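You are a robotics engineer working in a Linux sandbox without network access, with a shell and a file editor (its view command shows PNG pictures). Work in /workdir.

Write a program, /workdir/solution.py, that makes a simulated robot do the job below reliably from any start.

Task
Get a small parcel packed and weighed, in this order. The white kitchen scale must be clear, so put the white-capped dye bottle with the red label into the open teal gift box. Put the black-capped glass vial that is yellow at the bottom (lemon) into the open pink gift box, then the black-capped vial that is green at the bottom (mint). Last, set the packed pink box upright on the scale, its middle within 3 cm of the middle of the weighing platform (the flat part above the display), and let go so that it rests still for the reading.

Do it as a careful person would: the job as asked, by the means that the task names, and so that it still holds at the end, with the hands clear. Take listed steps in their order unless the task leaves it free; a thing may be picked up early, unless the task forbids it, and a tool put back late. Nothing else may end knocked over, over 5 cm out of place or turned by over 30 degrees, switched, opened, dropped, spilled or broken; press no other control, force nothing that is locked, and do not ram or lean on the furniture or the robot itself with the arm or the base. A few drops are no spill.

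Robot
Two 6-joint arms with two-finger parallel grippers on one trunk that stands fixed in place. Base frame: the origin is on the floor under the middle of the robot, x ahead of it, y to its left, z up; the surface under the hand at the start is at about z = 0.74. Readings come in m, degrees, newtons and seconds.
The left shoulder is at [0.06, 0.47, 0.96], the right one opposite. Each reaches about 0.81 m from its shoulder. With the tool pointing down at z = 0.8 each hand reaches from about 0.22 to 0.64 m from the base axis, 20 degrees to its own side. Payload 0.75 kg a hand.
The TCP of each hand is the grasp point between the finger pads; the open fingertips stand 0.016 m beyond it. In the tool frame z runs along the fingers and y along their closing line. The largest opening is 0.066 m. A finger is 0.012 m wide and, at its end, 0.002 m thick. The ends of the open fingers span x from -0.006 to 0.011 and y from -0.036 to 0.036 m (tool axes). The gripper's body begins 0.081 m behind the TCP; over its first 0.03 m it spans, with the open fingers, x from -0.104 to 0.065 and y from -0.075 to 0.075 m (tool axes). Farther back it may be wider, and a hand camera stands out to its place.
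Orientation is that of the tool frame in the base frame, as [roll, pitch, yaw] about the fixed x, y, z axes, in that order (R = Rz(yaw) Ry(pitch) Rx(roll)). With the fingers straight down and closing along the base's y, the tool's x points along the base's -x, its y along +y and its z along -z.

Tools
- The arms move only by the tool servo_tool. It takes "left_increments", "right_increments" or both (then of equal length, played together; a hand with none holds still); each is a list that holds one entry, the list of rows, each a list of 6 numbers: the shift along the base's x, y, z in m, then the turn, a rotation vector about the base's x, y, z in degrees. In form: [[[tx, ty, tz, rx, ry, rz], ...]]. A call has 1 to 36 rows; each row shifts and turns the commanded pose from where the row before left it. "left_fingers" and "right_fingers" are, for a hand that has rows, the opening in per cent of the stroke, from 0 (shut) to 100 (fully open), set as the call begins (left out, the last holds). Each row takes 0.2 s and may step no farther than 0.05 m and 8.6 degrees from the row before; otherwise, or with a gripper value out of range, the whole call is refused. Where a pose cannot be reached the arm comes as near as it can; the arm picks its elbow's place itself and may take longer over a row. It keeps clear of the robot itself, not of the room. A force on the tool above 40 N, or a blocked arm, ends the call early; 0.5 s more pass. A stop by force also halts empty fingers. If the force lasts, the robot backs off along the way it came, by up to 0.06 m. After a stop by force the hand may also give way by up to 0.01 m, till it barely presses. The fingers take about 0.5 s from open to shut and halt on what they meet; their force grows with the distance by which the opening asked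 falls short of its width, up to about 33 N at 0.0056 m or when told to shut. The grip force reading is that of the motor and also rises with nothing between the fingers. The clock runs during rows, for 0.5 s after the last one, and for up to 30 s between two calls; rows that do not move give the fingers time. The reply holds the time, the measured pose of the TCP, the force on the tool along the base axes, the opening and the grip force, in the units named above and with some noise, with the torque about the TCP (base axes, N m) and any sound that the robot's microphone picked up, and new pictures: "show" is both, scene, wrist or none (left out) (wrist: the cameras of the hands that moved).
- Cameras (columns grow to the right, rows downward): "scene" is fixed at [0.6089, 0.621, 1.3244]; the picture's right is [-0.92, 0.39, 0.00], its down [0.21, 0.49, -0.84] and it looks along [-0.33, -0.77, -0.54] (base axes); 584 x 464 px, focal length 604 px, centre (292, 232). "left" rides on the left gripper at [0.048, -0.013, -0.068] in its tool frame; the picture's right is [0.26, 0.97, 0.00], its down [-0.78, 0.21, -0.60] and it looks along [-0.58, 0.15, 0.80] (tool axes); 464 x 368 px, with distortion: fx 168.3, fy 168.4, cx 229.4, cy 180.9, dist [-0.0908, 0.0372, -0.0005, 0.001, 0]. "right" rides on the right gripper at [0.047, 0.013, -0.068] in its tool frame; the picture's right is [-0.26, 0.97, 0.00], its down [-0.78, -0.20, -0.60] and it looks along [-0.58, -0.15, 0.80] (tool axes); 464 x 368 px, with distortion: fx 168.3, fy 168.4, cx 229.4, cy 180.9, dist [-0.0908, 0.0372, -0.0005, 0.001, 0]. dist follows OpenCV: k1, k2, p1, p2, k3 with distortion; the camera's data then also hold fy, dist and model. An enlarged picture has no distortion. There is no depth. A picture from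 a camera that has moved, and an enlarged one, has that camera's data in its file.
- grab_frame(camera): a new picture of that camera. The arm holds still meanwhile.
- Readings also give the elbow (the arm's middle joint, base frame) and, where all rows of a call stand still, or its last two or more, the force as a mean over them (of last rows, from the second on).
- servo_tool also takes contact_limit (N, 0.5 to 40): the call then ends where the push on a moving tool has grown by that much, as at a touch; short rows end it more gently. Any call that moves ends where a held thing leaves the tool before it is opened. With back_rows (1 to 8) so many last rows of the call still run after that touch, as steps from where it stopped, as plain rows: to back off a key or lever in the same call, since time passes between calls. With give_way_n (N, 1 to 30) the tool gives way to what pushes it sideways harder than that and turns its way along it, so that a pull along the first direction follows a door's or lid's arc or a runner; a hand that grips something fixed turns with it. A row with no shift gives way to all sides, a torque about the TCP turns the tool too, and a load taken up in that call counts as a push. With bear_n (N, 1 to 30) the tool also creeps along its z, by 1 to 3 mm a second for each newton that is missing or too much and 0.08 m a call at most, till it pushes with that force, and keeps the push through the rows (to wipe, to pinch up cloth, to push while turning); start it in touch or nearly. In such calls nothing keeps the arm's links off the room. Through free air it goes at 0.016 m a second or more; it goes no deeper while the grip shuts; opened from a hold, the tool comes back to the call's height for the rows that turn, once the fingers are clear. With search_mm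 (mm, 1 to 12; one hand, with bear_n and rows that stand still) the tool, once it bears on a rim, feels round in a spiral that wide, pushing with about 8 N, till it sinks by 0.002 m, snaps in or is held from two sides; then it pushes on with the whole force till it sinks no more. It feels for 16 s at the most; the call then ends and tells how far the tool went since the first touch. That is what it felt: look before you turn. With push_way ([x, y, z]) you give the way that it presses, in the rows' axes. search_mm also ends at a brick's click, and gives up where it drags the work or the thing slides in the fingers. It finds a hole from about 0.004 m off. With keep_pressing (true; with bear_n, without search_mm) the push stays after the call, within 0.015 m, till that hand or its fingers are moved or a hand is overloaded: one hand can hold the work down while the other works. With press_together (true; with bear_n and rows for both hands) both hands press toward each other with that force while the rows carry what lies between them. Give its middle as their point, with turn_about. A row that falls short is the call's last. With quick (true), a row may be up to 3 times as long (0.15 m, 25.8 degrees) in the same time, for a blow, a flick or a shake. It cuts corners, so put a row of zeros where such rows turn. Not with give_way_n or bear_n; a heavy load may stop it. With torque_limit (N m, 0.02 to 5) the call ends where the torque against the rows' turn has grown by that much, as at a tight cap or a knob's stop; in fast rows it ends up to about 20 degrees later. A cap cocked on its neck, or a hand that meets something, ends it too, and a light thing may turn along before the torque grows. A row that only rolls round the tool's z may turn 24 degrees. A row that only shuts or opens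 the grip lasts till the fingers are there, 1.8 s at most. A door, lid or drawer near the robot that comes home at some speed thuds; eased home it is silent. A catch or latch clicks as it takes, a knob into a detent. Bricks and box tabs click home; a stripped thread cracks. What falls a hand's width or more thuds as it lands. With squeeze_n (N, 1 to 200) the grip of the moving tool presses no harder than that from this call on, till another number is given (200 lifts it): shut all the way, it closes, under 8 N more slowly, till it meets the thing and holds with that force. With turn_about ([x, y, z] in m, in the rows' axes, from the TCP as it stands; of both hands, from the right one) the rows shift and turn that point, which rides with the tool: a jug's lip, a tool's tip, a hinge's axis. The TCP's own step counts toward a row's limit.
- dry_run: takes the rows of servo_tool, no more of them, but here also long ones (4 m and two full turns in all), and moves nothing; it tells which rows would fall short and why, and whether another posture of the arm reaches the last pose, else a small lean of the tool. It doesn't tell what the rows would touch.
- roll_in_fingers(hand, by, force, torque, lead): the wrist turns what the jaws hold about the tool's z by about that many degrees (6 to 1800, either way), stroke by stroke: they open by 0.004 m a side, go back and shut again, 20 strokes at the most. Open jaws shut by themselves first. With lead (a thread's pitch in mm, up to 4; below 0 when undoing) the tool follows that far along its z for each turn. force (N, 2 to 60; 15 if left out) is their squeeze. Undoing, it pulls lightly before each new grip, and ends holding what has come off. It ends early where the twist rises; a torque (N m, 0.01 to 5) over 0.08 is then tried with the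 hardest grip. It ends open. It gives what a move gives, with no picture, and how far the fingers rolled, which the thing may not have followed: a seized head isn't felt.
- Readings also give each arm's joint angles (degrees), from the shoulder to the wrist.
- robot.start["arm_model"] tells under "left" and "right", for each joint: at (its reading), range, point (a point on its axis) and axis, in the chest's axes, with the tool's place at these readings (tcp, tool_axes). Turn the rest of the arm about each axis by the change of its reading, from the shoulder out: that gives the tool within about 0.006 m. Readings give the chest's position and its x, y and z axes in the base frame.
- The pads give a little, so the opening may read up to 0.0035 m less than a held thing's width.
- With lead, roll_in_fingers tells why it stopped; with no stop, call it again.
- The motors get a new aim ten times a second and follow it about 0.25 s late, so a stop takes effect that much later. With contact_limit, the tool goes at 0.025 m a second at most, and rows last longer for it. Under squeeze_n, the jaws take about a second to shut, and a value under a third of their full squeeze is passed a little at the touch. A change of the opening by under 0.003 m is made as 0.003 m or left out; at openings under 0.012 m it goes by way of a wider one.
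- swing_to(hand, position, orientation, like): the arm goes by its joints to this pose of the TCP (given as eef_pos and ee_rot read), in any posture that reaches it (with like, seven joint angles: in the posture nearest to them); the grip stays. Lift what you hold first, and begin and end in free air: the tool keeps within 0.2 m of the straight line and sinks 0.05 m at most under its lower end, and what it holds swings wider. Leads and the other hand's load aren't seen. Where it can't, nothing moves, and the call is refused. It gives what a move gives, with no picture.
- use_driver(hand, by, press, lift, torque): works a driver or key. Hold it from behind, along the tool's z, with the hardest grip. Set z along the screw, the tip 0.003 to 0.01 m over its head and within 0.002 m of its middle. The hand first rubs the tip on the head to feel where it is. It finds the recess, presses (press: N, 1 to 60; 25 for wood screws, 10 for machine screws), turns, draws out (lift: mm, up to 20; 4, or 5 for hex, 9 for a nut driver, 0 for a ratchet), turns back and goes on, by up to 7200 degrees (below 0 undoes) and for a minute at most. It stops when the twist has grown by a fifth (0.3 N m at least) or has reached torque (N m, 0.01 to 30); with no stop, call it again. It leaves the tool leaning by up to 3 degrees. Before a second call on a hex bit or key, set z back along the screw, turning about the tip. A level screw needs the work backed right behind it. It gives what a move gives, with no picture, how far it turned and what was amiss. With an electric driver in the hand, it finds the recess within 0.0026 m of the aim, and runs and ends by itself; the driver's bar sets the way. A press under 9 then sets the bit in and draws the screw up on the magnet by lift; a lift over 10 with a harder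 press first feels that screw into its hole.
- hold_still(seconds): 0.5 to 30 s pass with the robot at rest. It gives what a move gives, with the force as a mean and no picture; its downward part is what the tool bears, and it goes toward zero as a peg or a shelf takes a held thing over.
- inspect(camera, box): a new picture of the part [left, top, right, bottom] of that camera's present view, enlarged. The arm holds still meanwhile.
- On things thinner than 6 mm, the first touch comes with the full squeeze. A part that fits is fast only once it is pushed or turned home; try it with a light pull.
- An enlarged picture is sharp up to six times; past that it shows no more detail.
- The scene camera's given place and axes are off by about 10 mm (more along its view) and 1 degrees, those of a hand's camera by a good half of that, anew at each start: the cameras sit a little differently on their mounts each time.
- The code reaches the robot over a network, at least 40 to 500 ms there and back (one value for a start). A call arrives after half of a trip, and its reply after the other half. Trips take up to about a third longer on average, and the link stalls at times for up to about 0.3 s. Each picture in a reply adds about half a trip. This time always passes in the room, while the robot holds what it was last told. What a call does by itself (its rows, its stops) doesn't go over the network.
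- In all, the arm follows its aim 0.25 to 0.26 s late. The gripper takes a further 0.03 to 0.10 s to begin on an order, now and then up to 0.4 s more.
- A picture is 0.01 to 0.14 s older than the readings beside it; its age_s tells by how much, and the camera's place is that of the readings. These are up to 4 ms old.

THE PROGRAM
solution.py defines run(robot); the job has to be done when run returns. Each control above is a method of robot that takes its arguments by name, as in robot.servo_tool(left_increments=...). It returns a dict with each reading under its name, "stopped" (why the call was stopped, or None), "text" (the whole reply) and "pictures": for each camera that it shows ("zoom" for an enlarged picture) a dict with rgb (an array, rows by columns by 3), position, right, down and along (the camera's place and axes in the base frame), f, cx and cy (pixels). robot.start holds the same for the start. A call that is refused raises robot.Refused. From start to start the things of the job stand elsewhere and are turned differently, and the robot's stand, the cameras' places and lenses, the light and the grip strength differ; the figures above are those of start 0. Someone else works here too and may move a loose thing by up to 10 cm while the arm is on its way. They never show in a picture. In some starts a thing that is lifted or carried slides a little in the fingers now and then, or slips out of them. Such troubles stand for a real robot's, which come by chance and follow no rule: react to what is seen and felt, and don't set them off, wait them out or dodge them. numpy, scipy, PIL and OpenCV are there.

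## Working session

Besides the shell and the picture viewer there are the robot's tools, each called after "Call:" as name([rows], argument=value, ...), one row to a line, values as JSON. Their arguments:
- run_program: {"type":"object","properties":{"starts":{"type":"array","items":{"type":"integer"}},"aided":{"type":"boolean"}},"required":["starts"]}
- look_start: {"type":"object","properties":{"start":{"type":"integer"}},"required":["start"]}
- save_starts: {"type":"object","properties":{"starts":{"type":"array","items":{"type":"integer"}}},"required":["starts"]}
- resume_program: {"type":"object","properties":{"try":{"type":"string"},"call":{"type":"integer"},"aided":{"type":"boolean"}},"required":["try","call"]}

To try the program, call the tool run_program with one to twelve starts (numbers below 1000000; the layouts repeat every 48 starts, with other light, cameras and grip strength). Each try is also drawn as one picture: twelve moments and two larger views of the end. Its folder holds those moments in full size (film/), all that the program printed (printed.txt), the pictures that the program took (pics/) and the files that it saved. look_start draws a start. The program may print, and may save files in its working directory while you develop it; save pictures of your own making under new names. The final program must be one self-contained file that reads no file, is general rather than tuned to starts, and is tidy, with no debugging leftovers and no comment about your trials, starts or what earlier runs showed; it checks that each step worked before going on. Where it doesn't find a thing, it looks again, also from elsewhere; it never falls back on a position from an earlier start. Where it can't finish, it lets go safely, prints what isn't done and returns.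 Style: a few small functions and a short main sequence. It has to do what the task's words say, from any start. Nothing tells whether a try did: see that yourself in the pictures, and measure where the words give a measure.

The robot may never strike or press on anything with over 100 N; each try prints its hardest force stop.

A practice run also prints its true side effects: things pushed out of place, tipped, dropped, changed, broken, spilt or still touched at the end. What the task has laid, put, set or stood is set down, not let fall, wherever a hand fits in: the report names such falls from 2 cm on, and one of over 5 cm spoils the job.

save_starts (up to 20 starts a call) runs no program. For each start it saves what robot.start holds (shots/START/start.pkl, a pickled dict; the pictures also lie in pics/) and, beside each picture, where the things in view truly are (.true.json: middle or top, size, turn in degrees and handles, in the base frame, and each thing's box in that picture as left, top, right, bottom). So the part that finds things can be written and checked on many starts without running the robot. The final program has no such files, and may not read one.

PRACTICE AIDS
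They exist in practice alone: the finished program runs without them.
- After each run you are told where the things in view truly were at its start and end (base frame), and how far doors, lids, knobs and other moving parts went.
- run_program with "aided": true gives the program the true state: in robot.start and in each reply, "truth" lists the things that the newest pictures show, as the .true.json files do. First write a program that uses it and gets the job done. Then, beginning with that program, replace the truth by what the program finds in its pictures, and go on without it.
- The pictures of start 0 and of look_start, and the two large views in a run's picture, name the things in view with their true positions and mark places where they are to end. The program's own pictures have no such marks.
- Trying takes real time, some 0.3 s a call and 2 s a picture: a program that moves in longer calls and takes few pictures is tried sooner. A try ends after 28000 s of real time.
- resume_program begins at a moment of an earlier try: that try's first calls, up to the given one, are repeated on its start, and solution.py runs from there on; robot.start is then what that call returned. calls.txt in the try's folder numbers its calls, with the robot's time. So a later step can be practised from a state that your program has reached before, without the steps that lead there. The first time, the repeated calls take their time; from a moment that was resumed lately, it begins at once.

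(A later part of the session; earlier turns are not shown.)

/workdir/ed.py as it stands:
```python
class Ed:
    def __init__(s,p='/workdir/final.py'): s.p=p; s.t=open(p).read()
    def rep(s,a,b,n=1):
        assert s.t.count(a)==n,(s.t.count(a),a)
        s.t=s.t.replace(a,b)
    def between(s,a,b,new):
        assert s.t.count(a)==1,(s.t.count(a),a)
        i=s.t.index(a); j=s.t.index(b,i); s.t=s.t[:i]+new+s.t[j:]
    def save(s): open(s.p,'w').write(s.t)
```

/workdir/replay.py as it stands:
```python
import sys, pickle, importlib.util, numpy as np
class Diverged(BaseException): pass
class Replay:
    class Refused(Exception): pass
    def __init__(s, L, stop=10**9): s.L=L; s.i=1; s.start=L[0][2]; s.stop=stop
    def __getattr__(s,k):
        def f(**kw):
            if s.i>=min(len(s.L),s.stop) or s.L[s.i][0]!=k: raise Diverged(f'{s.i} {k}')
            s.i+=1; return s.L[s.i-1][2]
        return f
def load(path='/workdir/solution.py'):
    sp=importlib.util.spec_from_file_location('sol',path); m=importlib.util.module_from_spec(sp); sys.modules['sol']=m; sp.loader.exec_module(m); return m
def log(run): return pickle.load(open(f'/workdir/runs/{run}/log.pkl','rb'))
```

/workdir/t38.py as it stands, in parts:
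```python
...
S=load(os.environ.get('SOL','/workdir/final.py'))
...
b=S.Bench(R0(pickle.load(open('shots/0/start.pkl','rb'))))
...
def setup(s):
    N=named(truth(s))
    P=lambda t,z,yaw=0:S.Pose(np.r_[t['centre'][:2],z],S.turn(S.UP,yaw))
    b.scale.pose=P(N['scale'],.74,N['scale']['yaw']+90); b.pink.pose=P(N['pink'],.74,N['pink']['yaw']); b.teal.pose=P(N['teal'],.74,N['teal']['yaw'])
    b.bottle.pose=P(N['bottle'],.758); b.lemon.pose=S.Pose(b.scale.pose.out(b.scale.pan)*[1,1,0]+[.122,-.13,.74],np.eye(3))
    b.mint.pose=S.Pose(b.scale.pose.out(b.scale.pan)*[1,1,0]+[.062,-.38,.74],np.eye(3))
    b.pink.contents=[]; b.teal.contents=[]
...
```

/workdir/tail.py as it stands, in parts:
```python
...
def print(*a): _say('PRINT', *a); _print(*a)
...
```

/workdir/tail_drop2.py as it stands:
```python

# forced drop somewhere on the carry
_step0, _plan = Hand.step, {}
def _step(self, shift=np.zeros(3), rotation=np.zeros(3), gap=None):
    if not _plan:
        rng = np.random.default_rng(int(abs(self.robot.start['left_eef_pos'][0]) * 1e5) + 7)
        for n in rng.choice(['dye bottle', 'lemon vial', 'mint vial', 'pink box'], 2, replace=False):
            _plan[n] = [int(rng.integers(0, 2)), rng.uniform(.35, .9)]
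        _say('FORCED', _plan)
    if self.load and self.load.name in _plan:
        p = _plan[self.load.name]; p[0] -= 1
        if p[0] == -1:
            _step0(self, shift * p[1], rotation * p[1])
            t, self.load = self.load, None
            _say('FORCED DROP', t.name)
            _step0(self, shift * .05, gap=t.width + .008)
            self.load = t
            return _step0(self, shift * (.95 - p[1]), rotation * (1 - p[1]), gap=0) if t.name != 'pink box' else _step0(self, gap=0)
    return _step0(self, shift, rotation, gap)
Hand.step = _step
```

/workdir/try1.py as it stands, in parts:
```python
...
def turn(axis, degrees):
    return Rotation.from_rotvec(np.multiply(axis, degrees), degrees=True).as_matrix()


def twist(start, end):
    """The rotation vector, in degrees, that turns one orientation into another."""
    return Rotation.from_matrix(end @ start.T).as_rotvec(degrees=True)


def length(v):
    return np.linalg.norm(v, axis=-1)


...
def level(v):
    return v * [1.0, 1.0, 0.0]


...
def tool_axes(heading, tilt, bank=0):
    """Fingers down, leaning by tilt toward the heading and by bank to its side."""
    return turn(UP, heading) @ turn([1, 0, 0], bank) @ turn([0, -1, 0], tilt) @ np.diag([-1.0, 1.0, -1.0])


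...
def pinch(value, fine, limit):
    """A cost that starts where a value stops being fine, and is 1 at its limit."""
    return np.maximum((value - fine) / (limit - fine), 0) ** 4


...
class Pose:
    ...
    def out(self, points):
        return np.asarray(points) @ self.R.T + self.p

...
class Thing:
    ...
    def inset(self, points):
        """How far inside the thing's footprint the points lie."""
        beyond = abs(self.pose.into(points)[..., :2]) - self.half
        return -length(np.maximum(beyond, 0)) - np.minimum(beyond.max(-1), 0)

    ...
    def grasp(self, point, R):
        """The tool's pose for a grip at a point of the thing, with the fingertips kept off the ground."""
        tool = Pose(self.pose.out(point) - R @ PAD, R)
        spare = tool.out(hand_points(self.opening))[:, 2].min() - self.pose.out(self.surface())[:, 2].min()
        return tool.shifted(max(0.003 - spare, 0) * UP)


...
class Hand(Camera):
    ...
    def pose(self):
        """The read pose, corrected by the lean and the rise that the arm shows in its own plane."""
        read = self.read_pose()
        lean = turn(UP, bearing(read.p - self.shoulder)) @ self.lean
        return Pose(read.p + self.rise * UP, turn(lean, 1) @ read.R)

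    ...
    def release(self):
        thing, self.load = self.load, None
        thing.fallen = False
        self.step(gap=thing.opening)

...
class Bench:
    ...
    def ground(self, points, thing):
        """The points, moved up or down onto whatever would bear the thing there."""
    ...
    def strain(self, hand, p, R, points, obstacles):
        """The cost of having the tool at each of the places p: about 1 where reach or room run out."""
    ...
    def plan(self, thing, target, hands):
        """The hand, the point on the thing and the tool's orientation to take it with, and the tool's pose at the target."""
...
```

Call:
run_program(starts=[121,123,124,125,126,127,128,129], aided=true)

```text
start 121: the program ran to its end; ended at 212 s after 185 calls; force stops 0; side effects: none; picture: runs/026_start121/film.png
truly, at the start (base frame, m): red dye bottle middle [0.358, 0.15, 0.792], turned -90.0 degrees; gift box middle [0.588, 0.243, 0.788], turned 85.0 degrees; lemon scent vial middle [0.48, 0.02, 0.768], turned -90.0 degrees; gift box middle [0.35, -0.065, 0.788], turned 159.0 degrees; mint scent vial middle [0.42, -0.23, 0.768], turned -90.0 degrees; kitchen scale pan top [0.358, 0.15, 0.758], turned -90.0 degrees; vial cap middle [0.42, -0.23, 0.793], turned -90.0 degrees; red dye lid middle [0.358, 0.15, 0.833], turned to -0.0 degrees (shut 0.0, open 165.0); bottle cap middle [0.358, 0.15, 0.823], turned -90.0 degrees; vial cap middle [0.48, 0.02, 0.793], turned -90.0 degrees; kitchen scale tare button middle [0.254, 0.095, 0.759], slid to -0.0 (shut 0.0, open 0.002); kitchen scale middle [0.34, 0.15, 0.749], turned -90.0 degrees; spare cup middle [0.53, -0.26, 0.763], turned -90.0 degrees; stir stick middle [0.59, -0.14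, 0.741], turned 70.0 degrees; spare cup middle [0.515, -0.36, 0.763], turned -90.0 degrees
truly, at the end (base frame, m): red dye bottle middle [0.566, 0.245, 0.778], turned -50.0 degrees; gift box middle [0.588, 0.243, 0.788], turned 85.0 degrees; lemon scent vial middle [0.356, 0.119, 0.772], turned 3.0 degrees; gift box middle [0.358, 0.148, 0.806], turned -177.0 degrees; mint scent vial middle [0.318, 0.115, 0.772], turned -23.0 degrees; kitchen scale pan top [0.358, 0.15, 0.758], turned -90.0 degrees; kitchen scale middle [0.34, 0.15, 0.749], turned -90.0 degrees; kitchen scale tare button middle [0.254, 0.095, 0.759], slid to -0.0 (shut 0.0, open 0.002); measuring jug middle [0.515, -0.525, 0.812], turned -90.0 degrees; vial cap middle [0.31, 0.091, 0.771], turned -23.0 degrees; spare cup middle [0.515, -0.36, 0.763], turned -90.0 degrees; vial cap middle [0.356, 0.094, 0.771], turned 3.0 degrees; red dye lid middle [0.566, 0.244, 0.819], turned to -0.0 degrees (shut 0.0, open 165.0); spare cup middle [0.53, -0.26, 0.763], turned -90.0 degrees; bottle cap middle [0.566, 0.245, 0.809], turned -50.0 degrees
truly, parts that move: red dye lid turns from 0 (shut) to 165 (open) degrees: -0 at the start, -0 to 0.2 on the way, -0 at the end; kitchen scale tare button slides from 0 (shut) to 2 (open) mm: -0 at the start, -0 to -0 on the way, -0 at the end; mould lid turns from 0 (shut) to 172 (open) degrees: -0 at the start, -0 to -0 on the way, -0 at the end
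Trying again: the mint vial has slipped out
Trying again: the mint vial has slipped out
Trying again: the pink box has slipped out
The parcel is packed and stands on the scale.

start 123: the program ran to its end; ended at 278 s after 216 calls; force stops 0; side effects: lemon scent was dropped, not set down; picture: runs/026_start123/film.png
truly, at the start (base frame, m): red dye bottle middle [0.358, 0.15, 0.792], turned -90.0 degrees; gift box middle [0.556, 0.189, 0.788], turned -33.0 degrees; lemon scent vial middle [0.48, 0.02, 0.768], turned -90.0 degrees; gift box middle [0.315, -0.049, 0.788], turned 101.0 degrees; mint scent vial middle [0.42, -0.23, 0.768], turned -90.0 degrees; kitchen scale pan top [0.358, 0.15, 0.758], turned -90.0 degrees; red dye lid middle [0.358, 0.15, 0.833], turned to -0.0 degrees (shut 0.0, open 165.0); bottle cap middle [0.358, 0.15, 0.823], turned -90.0 degrees; kitchen scale middle [0.34, 0.15, 0.749], turned -90.0 degrees; kitchen scale tare button middle [0.254, 0.095, 0.759], slid to -0.0 (shut 0.0, open 0.002); vial cap middle [0.42, -0.23, 0.793], turned -90.0 degrees; vial cap middle [0.48, 0.02, 0.793], turned -90.0 degrees; spare cup middle [0.53, -0.26, 0.763], turned -90.0 degrees; stir stick middle [0.59, -0.14, 0.741], turned 70.0 degrees; spare cup middle [0.515, -0.36, 0.763], turned -90.0 degrees
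truly, at the end (base frame, m): red dye bottle middle [0.558, 0.193, 0.759], turned -118.0 degrees; gift box middle [0.554, 0.19, 0.788], turned -33.0 degrees; lemon scent vial middle [0.381, 0.015, 0.768], turned -115.0 degrees; gift box middle [0.315, -0.049, 0.788], turned 102.0 degrees; mint scent vial middle [0.42, -0.23, 0.768], turned -90.0 degrees; kitchen scale pan top [0.358, 0.15, 0.758], turned -90.0 degrees; vial cap middle [0.42, -0.23, 0.793], turned -90.0 degrees; kitchen scale middle [0.34, 0.15, 0.749], turned -90.0 degrees; measuring jug middle [0.515, -0.525, 0.812], turned -90.0 degrees; kitchen scale tare button middle [0.254, 0.095, 0.759], slid to -0.0 (shut 0.0, open 0.002); spare cup middle [0.515, -0.36, 0.763], turned -90.0 degrees; spare cup middle [0.53, -0.26, 0.763], turned -90.0 degrees; red dye lid middle [0.522, 0.212, 0.758], turned to -0.0 degrees (shut 0.0, open 165.0)
truly, parts that move: red dye lid turns from 0 (shut) to 165 (open) degrees: -0 at the start, -0 to -0 on the way, -0 at the end; kitchen scale tare button slides from 0 (shut) to 2 (open) mm: -0 at the start, -0 to -0 on the way, -0 at the end; mould lid turns from 0 (shut) to 172 (open) degrees: -0 at the start, -0 to -0 on the way, -0 at the end
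Trying again: the dye bottle has slipped out
Trying again: the lemon vial has slipped out
Trying again: there's no way in sight to bring the lemon vial to the pink box
Trying again: there's no way in sight to bring the lemon vial to the pink box
Trying again: there's no way in sight to bring the lemon vial to the pink box
Trying again: there's no way in sight to bring the lemon vial to the pink box
Trying again: there's no way in sight to bring the lemon vial to the pink box
Trying again: there's no way in sight to bring the lemon vial to the pink box
Trying again: there's no way in sight to bring the lemon vial to the pink box
Trying again: there's no way in sight to bring the lemon vial to the pink box
Trying again: there's no way in sight to bring the lemon vial to the pink box
Stopped, as the lemon vial doesn't get to the pink box. Not done: lemon vial to pink box; mint vial to pink box; pink box to scale

start 124: the program ran to its end; ended at 658 s after 444 calls; force stops 0; side effects: pink gift box is still touched; mint scent was dropped, not set down; picture: runs/026_start124/film.png
truly, at the start (base frame, m): red dye bottle middle [0.408, 0.15, 0.792], turned -90.0 degrees; gift box middle [0.608, 0.2, 0.788], turned 104.0 degrees; lemon scent vial middle [0.53, 0.02, 0.768], turned -90.0 degrees; gift box middle [0.323, -0.129, 0.788], turned -74.0 degrees; mint scent vial middle [0.47, -0.23, 0.768], turned -90.0 degrees; kitchen scale pan top [0.408, 0.15, 0.758], turned -90.0 degrees; red dye lid middle [0.408, 0.15, 0.833], turned to -0.0 degrees (shut 0.0, open 165.0); bottle cap middle [0.408, 0.15, 0.823], turned -90.0 degrees; kitchen scale tare button middle [0.304, 0.095, 0.759], slid to -0.0 (shut 0.0, open 0.002); kitchen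 scale middle [0.39, 0.15, 0.749], turned -90.0 degrees; vial cap middle [0.47, -0.23, 0.793], turned -90.0 degrees; vial cap middle [0.53, 0.02, 0.793], turned -90.0 degrees; spare cup middle [0.58, -0.26, 0.763], turned -90.0 degrees; stir stick middle [0.64, -0.14, 0.741], turned 70.0 degrees; spare cup middle [0.565, -0.36, 0.763], turned -90.0 degrees
truly, at the end (base frame, m): red dye bottle middle [0.615, 0.206, 0.759], turned -71.0 degrees; gift box middle [0.608, 0.2, 0.788], turned 104.0 degrees; lemon scent vial middle [0.251, -0.295, 0.947], turned 86.0 degrees; gift box middle [0.231, -0.338, 0.984], turned 180.0 degrees; mint scent vial middle [0.244, -0.326, 0.948], turned -111.0 degrees; kitchen scale pan top [0.408, 0.15, 0.758], turned -90.0 degrees; vial cap middle [0.221, -0.317, 0.949], turned -111.0 degrees; vial cap middle [0.276, -0.291, 0.944], turned 86.0 degrees; kitchen scale middle [0.39, 0.15, 0.749], turned -90.0 degrees; kitchen scale tare button middle [0.304, 0.095, 0.759], slid to -0.0 (shut 0.0, open 0.002); measuring jug middle [0.565, -0.525, 0.812], turned -90.0 degrees; spare cup middle [0.565, -0.36, 0.763], turned -90.0 degrees
truly, parts that move: red dye lid turns from 0 (shut) to 165 (open) degrees: -0 at the start, -0 to -0 on the way, -0 at the end; kitchen scale tare button slides from 0 (shut) to 2 (open) mm: -0 at the start, -0 to -0 on the way, -0 at the end; mould lid turns from 0 (shut) to 172 (open) degrees: -0 at the start, -0 to -0 on the way, -0 at the end
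Trying again: the dye bottle has slipped out
Trying again: the mint vial has slipped out
Trying again: the pink box isn't where it was
Trying again: the mint vial has slipped out
Stopped, as the pink box can't be found. Not done: mint vial to pink box; pink box to scale

start 125: the program ran to its end; ended at 426 s after 252 calls; force stops 0; side effects: none; picture: runs/026_start125/film.png
truly, at the start (base frame, m): red dye bottle middle [0.358, 0.15, 0.792], turned -90.0 degrees; gift box middle [0.563, 0.156, 0.788], turned -161.0 degrees; lemon scent vial middle [0.48, 0.02, 0.768], turned -90.0 degrees; gift box middle [0.278, -0.095, 0.788], turned 91.0 degrees; mint scent vial middle [0.42, -0.23, 0.768], turned -90.0 degrees; kitchen scale pan top [0.358, 0.15, 0.758], turned -90.0 degrees; red dye lid middle [0.358, 0.15, 0.833], turned to -0.0 degrees (shut 0.0, open 165.0); bottle cap middle [0.358, 0.15, 0.823], turned -90.0 degrees; kitchen scale middle [0.34, 0.15, 0.749], turned -90.0 degrees; kitchen scale tare button middle [0.254, 0.095, 0.759], slid to -0.0 (shut 0.0, open 0.002); vial cap middle [0.48, 0.02, 0.793], turned -90.0 degrees; vial cap middle [0.42, -0.23, 0.793], turned -90.0 degrees; spare cup middle [0.53, -0.26, 0.763], turned -90.0 degrees; spare cup middle [0.515, -0.36, 0.763], turned -90.0 degrees; stir stick middle [0.59, -0.14, 0.741], turned 70.0 degrees
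truly, at the end (base frame, m): red dye bottle middle [0.558, 0.172, 0.778], turned -130.0 degrees; gift box middle [0.563, 0.156, 0.788], turned -161.0 degrees; lemon scent vial middle [0.376, 0.125, 0.772], turned -169.0 degrees; gift box middle [0.359, 0.155, 0.806], turned 92.0 degrees; mint scent vial middle [0.341, 0.135, 0.772], turned 6.0 degrees; kitchen scale pan top [0.358, 0.15, 0.758], turned -90.0 degrees; vial cap middle [0.338, 0.16, 0.771], turned 6.0 degrees; kitchen scale middle [0.34, 0.15, 0.749], turned -90.0 degrees; measuring jug middle [0.515, -0.525, 0.812], turned -90.0 degrees; kitchen scale tare button middle [0.254, 0.095, 0.759], slid to -0.0 (shut 0.0, open 0.002); spare cup middle [0.515, -0.36, 0.763], turned -90.0 degrees; vial cap middle [0.381, 0.101, 0.771], turned -169.0 degrees; spare cup middle [0.54, -0.253, 0.763], turned -93.0 degrees
truly, parts that move: red dye lid turns from 0 (shut) to 165 (open) degrees: -0 at the start, -0 to -0 on the way, -0 at the end; kitchen scale tare button slides from 0 (shut) to 2 (open) mm: -0 at the start, -0 to -0 on the way, -0 at the end; mould lid turns from 0 (shut) to 172 (open) degrees: -0 at the start, -0 to -0 on the way, -0 at the end; lamp head turns from 0 (shut) to 45 (open) degrees: 0.2 at the start, 0.2 to 0.2 on the way, 0.2 at the end
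Trying again: the mint vial has slipped out
Trying again: the mint vial has moved
Trying again: the pink box has slipped out
The parcel is packed and stands on the scale.

start 126: the program ran to its end; ended at 458 s after 397 calls; force stops 0; side effects: none; picture: runs/026_start126/film.png
truly, at the start (base frame, m): red dye bottle middle [0.358, 0.15, 0.792], turned -90.0 degrees; gift box middle [0.556, 0.206, 0.788], turned -62.0 degrees; lemon scent vial middle [0.48, 0.02, 0.768], turned -90.0 degrees; gift box middle [0.34, -0.081, 0.788], turned 53.0 degrees; mint scent vial middle [0.42, -0.23, 0.768], turned -90.0 degrees; kitchen scale pan top [0.358, 0.15, 0.758], turned -90.0 degrees; red dye lid middle [0.358, 0.15, 0.833], turned to -0.0 degrees (shut 0.0, open 165.0); vial cap middle [0.42, -0.23, 0.793], turned -90.0 degrees; bottle cap middle [0.358, 0.15, 0.823], turned -90.0 degrees; vial cap middle [0.48, 0.02, 0.793], turned -90.0 degrees; kitchen scale tare button middle [0.254, 0.095, 0.759], slid to -0.0 (shut 0.0, open 0.002); kitchen scale middle [0.34, 0.15, 0.749], turned -90.0 degrees; spare cup middle [0.53, -0.26, 0.763], turned -90.0 degrees; stir stick middle [0.59, -0.14, 0.741], turned 70.0 degrees; spare cup middle [0.515, -0.36, 0.763], turned -90.0 degrees
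truly, at the end (base frame, m): red dye bottle middle [0.544, 0.22, 0.778], turned -130.0 degrees; gift box middle [0.563, 0.199, 0.788], turned -59.0 degrees; lemon scent vial middle [0.361, 0.16, 0.79], turned -45.0 degrees; gift box middle [0.363, 0.153, 0.806], turned 86.0 degrees; mint scent vial middle [0.367, 0.132, 0.79], turned -122.0 degrees; kitchen scale pan top [0.358, 0.15, 0.758], turned -90.0 degrees; vial cap middle [0.361, 0.16, 0.815], turned -45.0 degrees; vial cap middle [0.367, 0.132, 0.815], turned -122.0 degrees; kitchen scale middle [0.34, 0.15, 0.749], turned -90.0 degrees; kitchen scale tare button middle [0.254, 0.095, 0.759], slid to -0.0 (shut 0.0, open 0.002); measuring jug middle [0.515, -0.525, 0.812], turned -90.0 degrees; spare cup middle [0.515, -0.36, 0.763], turned -90.0 degrees; red dye lid middle [0.544, 0.221, 0.819], turned to -0.0 degrees (shut 0.0, open 165.0); bottle cap middle [0.544, 0.22, 0.809], turned -130.0 degrees; spare cup middle [0.53, -0.26, 0.763], turned -90.0 degrees
truly, parts that move: red dye lid turns from 0 (shut) to 165 (open) degrees: -0 at the start, -0 to -0 on the way, -0 at the end; kitchen scale tare button slides from 0 (shut) to 2 (open) mm: -0 at the start, -0 to -0 on the way, -0 at the end; mould lid turns from 0 (shut) to 172 (open) degrees: -0 at the start, -0 to -0 on the way, -0 at the end
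Trying again: the dye bottle has slipped out
Trying again: the dye bottle has slipped out
Trying again: the grip missed the dye bottle
Trying again: the mint vial has slipped out
The parcel is packed and stands on the scale.

start 127: the program ran to its end; ended at 364 s after 191 calls; force stops 0; side effects: none; picture: runs/026_start127/film.png
truly, at the start (base frame, m): red dye bottle middle [0.358, 0.2, 0.792], turned -90.0 degrees; gift box middle [0.588, 0.191, 0.788], turned -94.0 degrees; lemon scent vial middle [0.48, 0.07, 0.768], turned -90.0 degrees; gift box middle [0.321, -0.061, 0.788], turned -10.0 degrees; mint scent vial middle [0.42, -0.18, 0.768], turned -90.0 degrees; kitchen scale pan top [0.358, 0.2, 0.758], turned -90.0 degrees; vial cap middle [0.42, -0.18, 0.793], turned -90.0 degrees; vial cap middle [0.48, 0.07, 0.793], turned -90.0 degrees; red dye lid middle [0.358, 0.2, 0.833], turned to -0.0 degrees (shut 0.0, open 165.0); bottle cap middle [0.358, 0.2, 0.823], turned -90.0 degrees; spare cup middle [0.53, -0.21, 0.763], turned -90.0 degrees; kitchen scale tare button middle [0.254, 0.145, 0.759], slid to -0.0 (shut 0.0, open 0.002); stir stick middle [0.59, -0.09, 0.741], turned 70.0 degrees; kitchen scale middle [0.34, 0.2, 0.749], turned -90.0 degrees; spare cup middle [0.515, -0.31, 0.763], turned -90.0 degrees
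truly, at the end (base frame, m): red dye bottle middle [0.577, 0.191, 0.778], turned -31.0 degrees; gift box middle [0.588, 0.191, 0.788], turned -94.0 degrees; lemon scent vial middle [0.362, 0.227, 0.772], turned -139.0 degrees; gift box middle [0.361, 0.201, 0.806], turned 11.0 degrees; mint scent vial middle [0.361, 0.185, 0.772], turned 23.0 degrees; kitchen scale pan top [0.358, 0.2, 0.758], turned -90.0 degrees; vial cap middle [0.347, 0.247, 0.771], turned -139.0 degrees; kitchen scale middle [0.34, 0.2, 0.749], turned -90.0 degrees; kitchen scale tare button middle [0.254, 0.145, 0.759], slid to -0.0 (shut 0.0, open 0.002); vial cap middle [0.37, 0.161, 0.771], turned 23.0 degrees; measuring jug middle [0.515, -0.475, 0.812], turned -90.0 degrees; spare cup middle [0.515, -0.31, 0.763], turned -90.0 degrees
truly, parts that move: red dye lid turns from 0 (shut) to 165 (open) degrees: -0 at the start, -0 to -0 on the way, -0 at the end; kitchen scale tare button slides from 0 (shut) to 2 (open) mm: -0 at the start, -0 to -0 on the way, -0 at the end; mould lid turns from 0 (shut) to 172 (open) degrees: -0 at the start, -0 to -0 on the way, -0 at the end
Trying again: the lemon vial has slipped out
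Trying again: the mint vial has slipped out
The parcel is packed and stands on the scale.

start 128: the program ran to its end; ended at 385 s after 212 calls; force stops 0; side effects: none; picture: runs/026_start128/film.png
truly, at the start (base frame, m): red dye bottle middle [0.358, 0.15, 0.792], turned -90.0 degrees; gift box middle [0.555, 0.188, 0.788], turned 70.0 degrees; lemon scent vial middle [0.48, 0.02, 0.768], turned -90.0 degrees; gift box middle [0.314, -0.105, 0.788], turned -60.0 degrees; mint scent vial middle [0.42, -0.23, 0.768], turned -90.0 degrees; kitchen scale pan top [0.358, 0.15, 0.758], turned -90.0 degrees; red dye lid middle [0.358, 0.15, 0.833], turned to -0.0 degrees (shut 0.0, open 165.0); bottle cap middle [0.358, 0.15, 0.823], turned -90.0 degrees; kitchen scale tare button middle [0.254, 0.095, 0.759], slid to -0.0 (shut 0.0, open 0.002); vial cap middle [0.42, -0.23, 0.793], turned -90.0 degrees; kitchen scale middle [0.34, 0.15, 0.749], turned -90.0 degrees; vial cap middle [0.48, 0.02, 0.793], turned -90.0 degrees; spare cup middle [0.53, -0.26, 0.763], turned -90.0 degrees
truly, at the end (base frame, m): red dye bottle middle [0.53, 0.193, 0.778], turned -61.0 degrees; gift box middle [0.555, 0.188, 0.788], turned 70.0 degrees; lemon scent vial middle [0.33, 0.146, 0.772], turned -95.0 degrees; gift box middle [0.358, 0.144, 0.806], turned -88.0 degrees; mint scent vial middle [0.394, 0.152, 0.79], turned -102.0 degrees; kitchen scale pan top [0.358, 0.15, 0.758], turned -90.0 degrees; vial cap middle [0.394, 0.152, 0.815], turned -102.0 degrees; vial cap middle [0.355, 0.143, 0.771], turned -95.0 degrees; kitchen scale middle [0.34, 0.15, 0.749], turned -90.0 degrees; measuring jug middle [0.515, -0.525, 0.812], turned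 -90.0 degrees; kitchen scale tare button middle [0.254, 0.095, 0.759], slid to -0.0 (shut 0.0, open 0.002); spare cup middle [0.515, -0.36, 0.763], turned -90.0 degrees; red dye lid middle [0.53, 0.193, 0.819], turned to -0.0 degrees (shut 0.0, open 165.0); bottle cap middle [0.53, 0.193, 0.809], turned -61.0 degrees; spare cup middle [0.53, -0.26, 0.763], turned -90.0 degrees
truly, parts that move: red dye lid turns from 0 (shut) to 165 (open) degrees: -0 at the start, -0 to -0 on the way, -0 at the end; kitchen scale tare button slides from 0 (shut) to 2 (open) mm: -0 at the start, -0 to -0 on the way, -0 at the end; mould lid turns from 0 (shut) to 172 (open) degrees: -0 at the start, -0 to -0 on the way, -0 at the end
Trying again: the lemon vial has slipped out
Trying again: the lemon vial isn't where it was
Trying again: the pink box has slipped out
The parcel is packed and stands on the scale.

start 129: the program ran to its end; ended at 651 s after 358 calls; force stops 0; side effects: red dye was dropped, not set down; picture: runs/026_start129/film.png
truly, at the start (base frame, m): red dye bottle middle [0.358, 0.15, 0.792], turned -90.0 degrees; gift box middle [0.556, 0.169, 0.788], turned -77.0 degrees; lemon scent vial middle [0.48, 0.02, 0.768], turned -90.0 degrees; gift box middle [0.269, -0.122, 0.788], turned -148.0 degrees; mint scent vial middle [0.42, -0.23, 0.768], turned -90.0 degrees; kitchen scale pan top [0.358, 0.15, 0.758], turned -90.0 degrees; red dye lid middle [0.358, 0.15, 0.833], turned to -0.0 degrees (shut 0.0, open 165.0); bottle cap middle [0.358, 0.15, 0.823], turned -90.0 degrees; measuring jug middle [0.515, -0.525, 0.812], turned -90.0 degrees; kitchen scale middle [0.34, 0.15, 0.749], turned -90.0 degrees; kitchen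 scale tare button middle [0.254, 0.095, 0.759], slid to -0.0 (shut 0.0, open 0.002); vial cap middle [0.48, 0.02, 0.793], turned -90.0 degrees; spare cup middle [0.515, -0.36, 0.763], turned -90.0 degrees; vial cap middle [0.42, -0.23, 0.793], turned -90.0 degrees; lamp head middle [0.754, -0.53, 1.025], turned to 0.2 degrees (shut 0.0, open 45.0); spare cup middle [0.53, -0.26, 0.763], turned -90.0 degrees
truly, at the end (base frame, m): red dye bottle middle [0.462, 0.132, 0.768], turned -67.0 degrees; gift box middle [0.557, 0.169, 0.788], turned -77.0 degrees; lemon scent vial middle [0.48, 0.02, 0.768], turned -90.0 degrees; gift box middle [0.269, -0.122, 0.788], turned -148.0 degrees; mint scent vial middle [0.42, -0.23, 0.768], turned -90.0 degrees; kitchen scale pan top [0.358, 0.15, 0.758], turned -90.0 degrees; vial cap middle [0.42, -0.23, 0.793], turned -90.0 degrees; measuring jug middle [0.515, -0.525, 0.812], turned -90.0 degrees; kitchen scale middle [0.34, 0.15, 0.749], turned -90.0 degrees; spare cup middle [0.515, -0.36, 0.763], turned -90.0 degrees; kitchen scale tare button middle [0.254, 0.095, 0.759], slid to -0.0 (shut 0.0, open 0.002); spare cup middle [0.53, -0.26, 0.763], turned -90.0 degrees; red dye lid middle [0.435, 0.108, 0.788], turned to -0.0 degrees (shut 0.0, open 165.0); bottle cap middle [0.442, 0.114, 0.783], turned -67.0 degrees
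truly, parts that move: red dye lid turns from 0 (shut) to 165 (open) degrees: -0 at the start, -0 to -0 on the way, -0 at the end; kitchen scale tare button slides from 0 (shut) to 2 (open) mm: -0 at the start, -0 to -0 on the way, -0 at the end; lamp head turns from 0 (shut) to 45 (open) degrees: 0.2 at the start, 0.2 to 0.2 on the way, 0.2 at the end; mould lid turns from 0 (shut) to 172 (open) degrees: -0 at the start, -0 to -0 on the way, -0 at the end
Trying again: the dye bottle has slipped out
Trying again: the dye bottle isn't where it was
Trying again: the dye bottle has moved
Trying again: the dye bottle has moved
Trying again: something is in the way of the left hand
Trying again: the dye bottle isn't where it was
Trying again: the dye bottle has moved
Trying again: the dye bottle has moved
Trying again: something is in the way of the left hand
Trying again: the dye bottle isn't where it was
Stopped, as the dye bottle doesn't get to the teal box. Not done: dye bottle to teal box; lemon vial to pink box; mint vial to pink box; pink box to scale
```

```bash
cd /workdir && grep -E 'FORCED DROP|PRINT|GRIP|TOUCH|TRUTH moved pink|PLAN mint' runs/026_start124/dev.txt | cut -c1-120 | sed -n 8,26p; n=$(grep -m1 "pink box isn't" runs/026_start124/dev.txt | sed 's/^\[\([0-9]*\)\].*/\1/'); awk -F'[][]' -v n=$n '$2>=n-26 && $2<=n' runs/026_start124/dev.txt | grep -v -E ' fit |search|CARRY' | cut -c1-125 | head -24
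```

```text
[160] PLAN mint vial right head48 tilt16 2.1s
[165] PLAN mint vial right head24 tilt12 1.9s
[172] GRIP mint vial 0.0168 [ 3.4 -0.4  8.6]
[174] FORCED DROP mint vial
[176] PRINT Trying again: the mint vial has slipped out
[179] PLAN mint vial right head-252 tilt0 0.5s
[192] PLAN mint vial right head-264 tilt0 0.8s
[205] TRUTH moved pink box [0.323, -0.129, 0.788] -> [0.321, -0.128, 0.788] [0.74, 0.837] 0
[205] GRIP mint vial 0.0205 [1.2 1.5 9.2]
[206] TRUTH moved pink box [0.321, -0.128, 0.788] -> [0.322, -0.125, 0.927] [0.876, 0.978] 2
[207] TRUTH moved pink box [0.322, -0.125, 0.927] -> [0.339, -0.047, 0.919] [0.858, 0.98] 11
[210] TRUTH moved pink box [0.34, -0.047, 0.92] -> [0.248, 0.085, 0.929] [0.873, 0.986] 6
[212] PRINT Trying again: the pink box isn't where it was
[213] TRUTH moved pink box [0.248, 0.087, 0.93] -> [0.316, -0.134, 0.906] [0.847, 0.965] 7
[214] TRUTH moved pink box [0.316, -0.134, 0.906] -> [0.32, -0.135, 0.917] [0.858, 0.975] 7
[215] TRUTH moved pink box [0.32, -0.135, 0.917] -> [0.318, -0.135, 0.813] [0.754, 0.873] 9
[216] TRUTH moved pink box [0.318, -0.135, 0.813] -> [0.316, -0.128, 0.795] [0.74, 0.85] 6
[216] PRINT Trying again: the mint vial has slipped out
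[217] TRUTH moved pink box [0.316, -0.128, 0.795] -> [0.317, -0.127, 0.923] [0.864, 0.981] 8
[192] SPOT right mint vial m0.56 s1.00 [ 0.385 -0.144  0.745] [11.  2.  2.]
[192] PLAN mint vial right head-264 tilt0 0.8s
[193]   mv r [  4.5   8.3 -11.1] 11d  -> [ 383.9 -138.9  945.6] F [1. 3. 6.] gap 0.0442 t304 
[194]   mv r [ -1.   -1.5 -72.8] 1d  -> [ 382.9 -140.3  872.9] F [2. 2. 6.] gap 0.0442 t306 
[195] SPOT right pink box m0.91 s0.57 [ 0.323 -0.128  0.739] [-0.  1. -0.]
[199] SPOT right mint vial m0.67 s1.00 [ 0.382 -0.147  0.743] [ 9. -1. -0.]
[200]   mv r [ -1.6  -3.8 -36.9] 0d  -> [ 380.8 -143.6  836.5] F [2. 3. 5.] gap 0.0442 t312 
[201] SPOT right pink box m0.89 s0.47 [ 0.322 -0.128  0.74 ] [-1.  2.  0.]
[203] SPOT right mint vial m0.58 s1.00 [ 0.382 -0.146  0.742] [ 9. -0. -2.]
[204]   mv r [  0.6   0.2 -32.1] 1d  -> [ 382.7 -144.5  804.4] F [4. 3. 6.] gap 0.0442 t317 
[205] TRUTH moved lemon vial [0.314, -0.13, 0.772] -> [0.312, -0.13, 0.772] [0.744, 0.799] 0
[205] TRUTH moved pink box [0.323, -0.129, 0.788] -> [0.321, -0.128, 0.788] [0.74, 0.837] 0
[205] TRUTH moved mint vial [0.373, -0.146, 0.773] -> [0.38, -0.147, 0.773] [0.742, 0.804] 22
[205]   mv r [0. 0. 0.] 0d 0.0 -> [ 383.1 -145.   803.6] F [ 4.  3. 10.] gap 0.0205 t322 
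[205] GRIP mint vial 0.0205 [1.2 1.5 9.2]
[205] PLACE mint vial 0.24 [ 0.344 -0.114  0.804] head16
[206] TRUTH moved lemon vial [0.312, -0.13, 0.772] -> [0.312, -0.126, 0.91] [0.882, 0.938] 2
[206] TRUTH moved pink box [0.321, -0.128, 0.788] -> [0.322, -0.125, 0.927] [0.876, 0.978] 2
[206]   mv r [  0.    0.  165.7] 0d  -> [ 381.6 -146.6  944.7] F [  0.   0. -11.] gap 0.0198 t325 
[207] TRUTH moved lemon vial [0.312, -0.126, 0.91] -> [0.33, -0.039, 0.9] [0.87, 0.93] 11
[207] TRUTH moved pink box [0.322, -0.125, 0.927] -> [0.339, -0.047, 0.919] [0.858, 0.98] 11
[207]   mv r [-36.7  32.8  -3.4] 80d  -> [ 346.7 -112.6  947.1] F [11. 15. -0.] gap 0.0195 t331 
[208] SPOT right pink box None
[209] SPOT scene pink box m0.75 s0.49 [0.255 0.011 0.738] [ -87.   59. -134.]
```

```bash
cd /workdir && python3 - <<'E'
from ed import Ed
e=Ed()
e.rep('''def hand_points(gap):
    """Points on those parts of the hand that may come near a thing, in the tool frame."""''',
'''def hand_points(*gaps):
    """Points on those parts of the hand that may come near a thing, in the tool frame, at each of these openings."""''')
e.rep('''for z, a, b, t in zip(depths, x0, x1, thick) for side in (1, -1)]''','''for z, a, b, t in zip(depths, x0, x1, thick) for side in (1, -1) for gap in gaps]''')
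e.rep('''        tool = thing.grasp(point, R)
        obstacles = self.obstacles(thing.pose.out(point), *([thing] if thing in self.small else thing.contents))
        cost += self.strain(hand, tool.p, R, hand_points(thing.opening), obstacles) + 0.2 * abs(R[2, 2] + 0.99)
''','''        tool = thing.grasp(point, R)
        if thing in self.small:  # the fingers need room to shut as well, or they may pinch a wall along with it
            points, obstacles = hand_points(thing.opening, thing.width), self.obstacles(thing.pose.out(point), thing)
        else:
            points, obstacles = hand_points(thing.opening), self.obstacles(thing.pose.out(point), *thing.contents)
        cost += self.strain(hand, tool.p, R, points, obstacles) + 0.2 * abs(R[2, 2] + 0.99)
''')
e.rep('''                lost, self.load = self.load, None
                lost.fallen = True
''','''                lost = self.load
                self.release()
                lost.fallen = True
''')
e.rep('''        self.lookouts = [Pose(np.array([x, y * side, z]), tool_axes(-heading * side, tilt)) for x, y, z, heading, tilt in
                         ((0.33, 0.16, 0.98, 30, 12), (0.22, 0.2, 0.98, 10, 0), (0.28, 0.06, 0.98, 60, 15), (0.48, 0.24, 0.98, 70, 15))]
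''','''        self.lookouts = [Pose(np.array([x, y * side, 0.98]), tool_axes(-heading * side, tilt)) for x, y, heading, tilt in
                         ((0.33, 0.16, 30, 12), (0.22, 0.2, 10, 0), (0.28, 0.06, 60, 15), (0.48, 0.24, 70, 15))]
''')
e.rep('''            cost = costs + pinch(length(twist(axes, R)), 0, 200) + (short / 0.032) ** 2 + 0.5 * np.minimum(length(level(p - here)), 0.05)
''','''            cost = costs + pinch(length(twist(axes, R)), 0, 200) + (short / 0.032) ** 2
            cost += 0.5 * np.minimum(length(level(p - here)), 0.05)
''')
e.save()
E
cat > t56.py <<'E'
# offline: a standing vial at a box's inner or outer wall; is the wall between the fingers of the plan?
from t38 import *
for s,d in ((28,.052),(28,.05),(4,.053),(9,.079),(17,.08),(30,.052)):
  for k in range(4):
    setup(s); b.bottle.pose=S.Pose(b.teal.pose.out([0,0,.004]),np.eye(3))
    b.mint.pose=S.Pose(b.ground(b.pink.pose.out(S.turn(S.UP,90*k)@[d,.01,0])[None],b.mint)[0],np.eye(3))
    try: hand,pt,R,goal=b.plan(b.mint,b.pink,b.hands)
    except S.Setback: print('none',end=' | '); continue
    tool=b.mint.grasp(pt,R); tips=tool.out([[0,.022,0],[0,-.022,0]]); print(hand.name[0],(b.pink.inset(tips)*1000).round(0),end=' | ')
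  print()
E
(SOL=/workdir/try1.py python3 t56.py > o1.txt 2>&1 & python3 t56.py > o2.txt 2>&1; wait); cat o1.txt; echo; cat o2.txt
```

```text
r [35. -9.] | r [36. -8.] | r [-8. 35.] | r [-9. 35.] | 
r [37. -7.] | r [38. -6.] | r [-6. 37.] | r [-7. 37.] | 
r [ 34. -10.] | r [-10.  34.] | r [-9. 35.] | r [35. -9.] | 
l [-15. -13.] | r [-12. -15.] | r [-11. -17.] | l [-13. -15.] | 
none | l [-17. -13.] | l [-14. -16.] | r [-17. -13.] | 
l [-8. 36.] | r [-8. 36.] | r [36. -8.] | r [35. -9.] | 

none | r [12. 16.] | r [15. 13.] | none | 
l [19. 17.] | r [14. 18.] | r [17. 15.] | none | 
none | r [13. 13.] | none | none | 
l [-15. -13.] | r [-12. -15.] | r [-11. -17.] | l [-13. -15.] | 
none | l [-17. -13.] | l [-14. -16.] | r [-17. -13.] | 
r [12. 16.] | r [14. 14.] | none | l [16. 15.] | 
```

```bash
cd /workdir && python3 - <<'E'
from ed import Ed
e=Ed()
e.rep('''                lost = self.load
                self.release()
                lost.fallen = True
''','''                lost = self.load
                self.release(fallen=True)
''')
e.rep('''    def release(self):
        thing, self.load = self.load, None
        thing.fallen = False
''','''    def release(self, fallen=False):
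        thing, self.load = self.load, None
        thing.fallen = fallen
''')
e.save()
E
grep -E 'FORCED DROP|PRINT|GRIP|TRUTH moved dye|SPOT.* dye|PLAN' runs/026_start129/dev.txt | cut -c1-112 | sed -n 10,44p
```

```text
[29] PRINT Trying again: the dye bottle has slipped out
[52] SPOT left dye bottle None
[82] SPOT scene dye bottle None
[107] SPOT left dye bottle m0.69 s1.00 [0.433 0.07  0.756] LYING [-11. -28. -12.]
[107] PLAN dye bottle left head-108 tilt20 9.7s
[120] SPOT left dye bottle None
[120] PRINT Trying again: the dye bottle isn't where it was
[132] SPOT left dye bottle m0.75 s1.00 [0.491 0.158 0.759] LYING [ 5. -5. -8.]
[132] PLAN dye bottle left head-107 tilt20 6.8s
[145] SPOT left dye bottle m0.67 s1.00 [0.423 0.09  0.775] LYING [-15. -11.   7.]
[145] PLAN dye bottle left head-118 tilt25 16.9s
[151] SPOT left dye bottle m0.76 s1.00 [0.491 0.168 0.755] LYING [  4.   7. -13.]
[151] PRINT Trying again: the dye bottle has moved
[155] SPOT left dye bottle m0.73 s1.00 [0.494 0.152 0.757] LYING [  5.  -9. -11.]
[155] PLAN dye bottle left head-113 tilt20 13.6s
[168] SPOT left dye bottle m0.64 s1.00 [0.421 0.093 0.774] LYING [-15. -10.   6.]
[168] PLAN dye bottle left head-111 tilt25 45.5s
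[173] SPOT left dye bottle m0.78 s1.00 [0.492 0.169 0.753] LYING [  5.   8. -15.]
[173] PRINT Trying again: the dye bottle has moved
[185] SPOT left dye bottle m0.68 s1.00 [0.492 0.153 0.758] LYING [  4.  -8. -10.]
[185] PLAN dye bottle left head-111 tilt20 22.1s
[198] SPOT left dye bottle m0.56 s1.00 [0.497 0.167 0.754] LYING [  7.   7. -14.]
[198] PLAN dye bottle left head-115 tilt27 24.6s
[201] SPOT left dye bottle m0.78 s0.98 [0.492 0.17  0.754] LYING [  5.   8. -13.]
[204] SPOT left dye bottle m0.60 s1.00 [0.493 0.169 0.756] LYING [  5.   9. -11.]
[205] PRINT Trying again: something is in the way of the left hand
[218] SPOT left dye bottle m0.62 s1.00 [0.487 0.156 0.757] LYING [  4.  -8. -11.]
[218] PLAN dye bottle left head-113 tilt20 20.5s
[231] SPOT left dye bottle m0.55 s1.00 [0.494 0.167 0.756] LYING [  6.   7. -11.]
[231] PLAN dye bottle left head28 tilt24 28.4s
[238] SPOT left dye bottle None
[238] PRINT Trying again: the dye bottle isn't where it was
[252] SPOT left dye bottle m0.70 s1.00 [0.494 0.151 0.757] LYING [  5.  -9. -11.]
[252] PLAN dye bottle left head-113 tilt20 31.6s
[265] SPOT left dye bottle m0.66 s1.00 [0.419 0.095 0.774] LYING [-16. -10.   6.]
```

```bash
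cd /workdir && cp final.py final_v7.py && cat final.py tail.py tail_drop2.py > solution.py && python3 -m py_compile solution.py && echo ok
```

```text
ok
```

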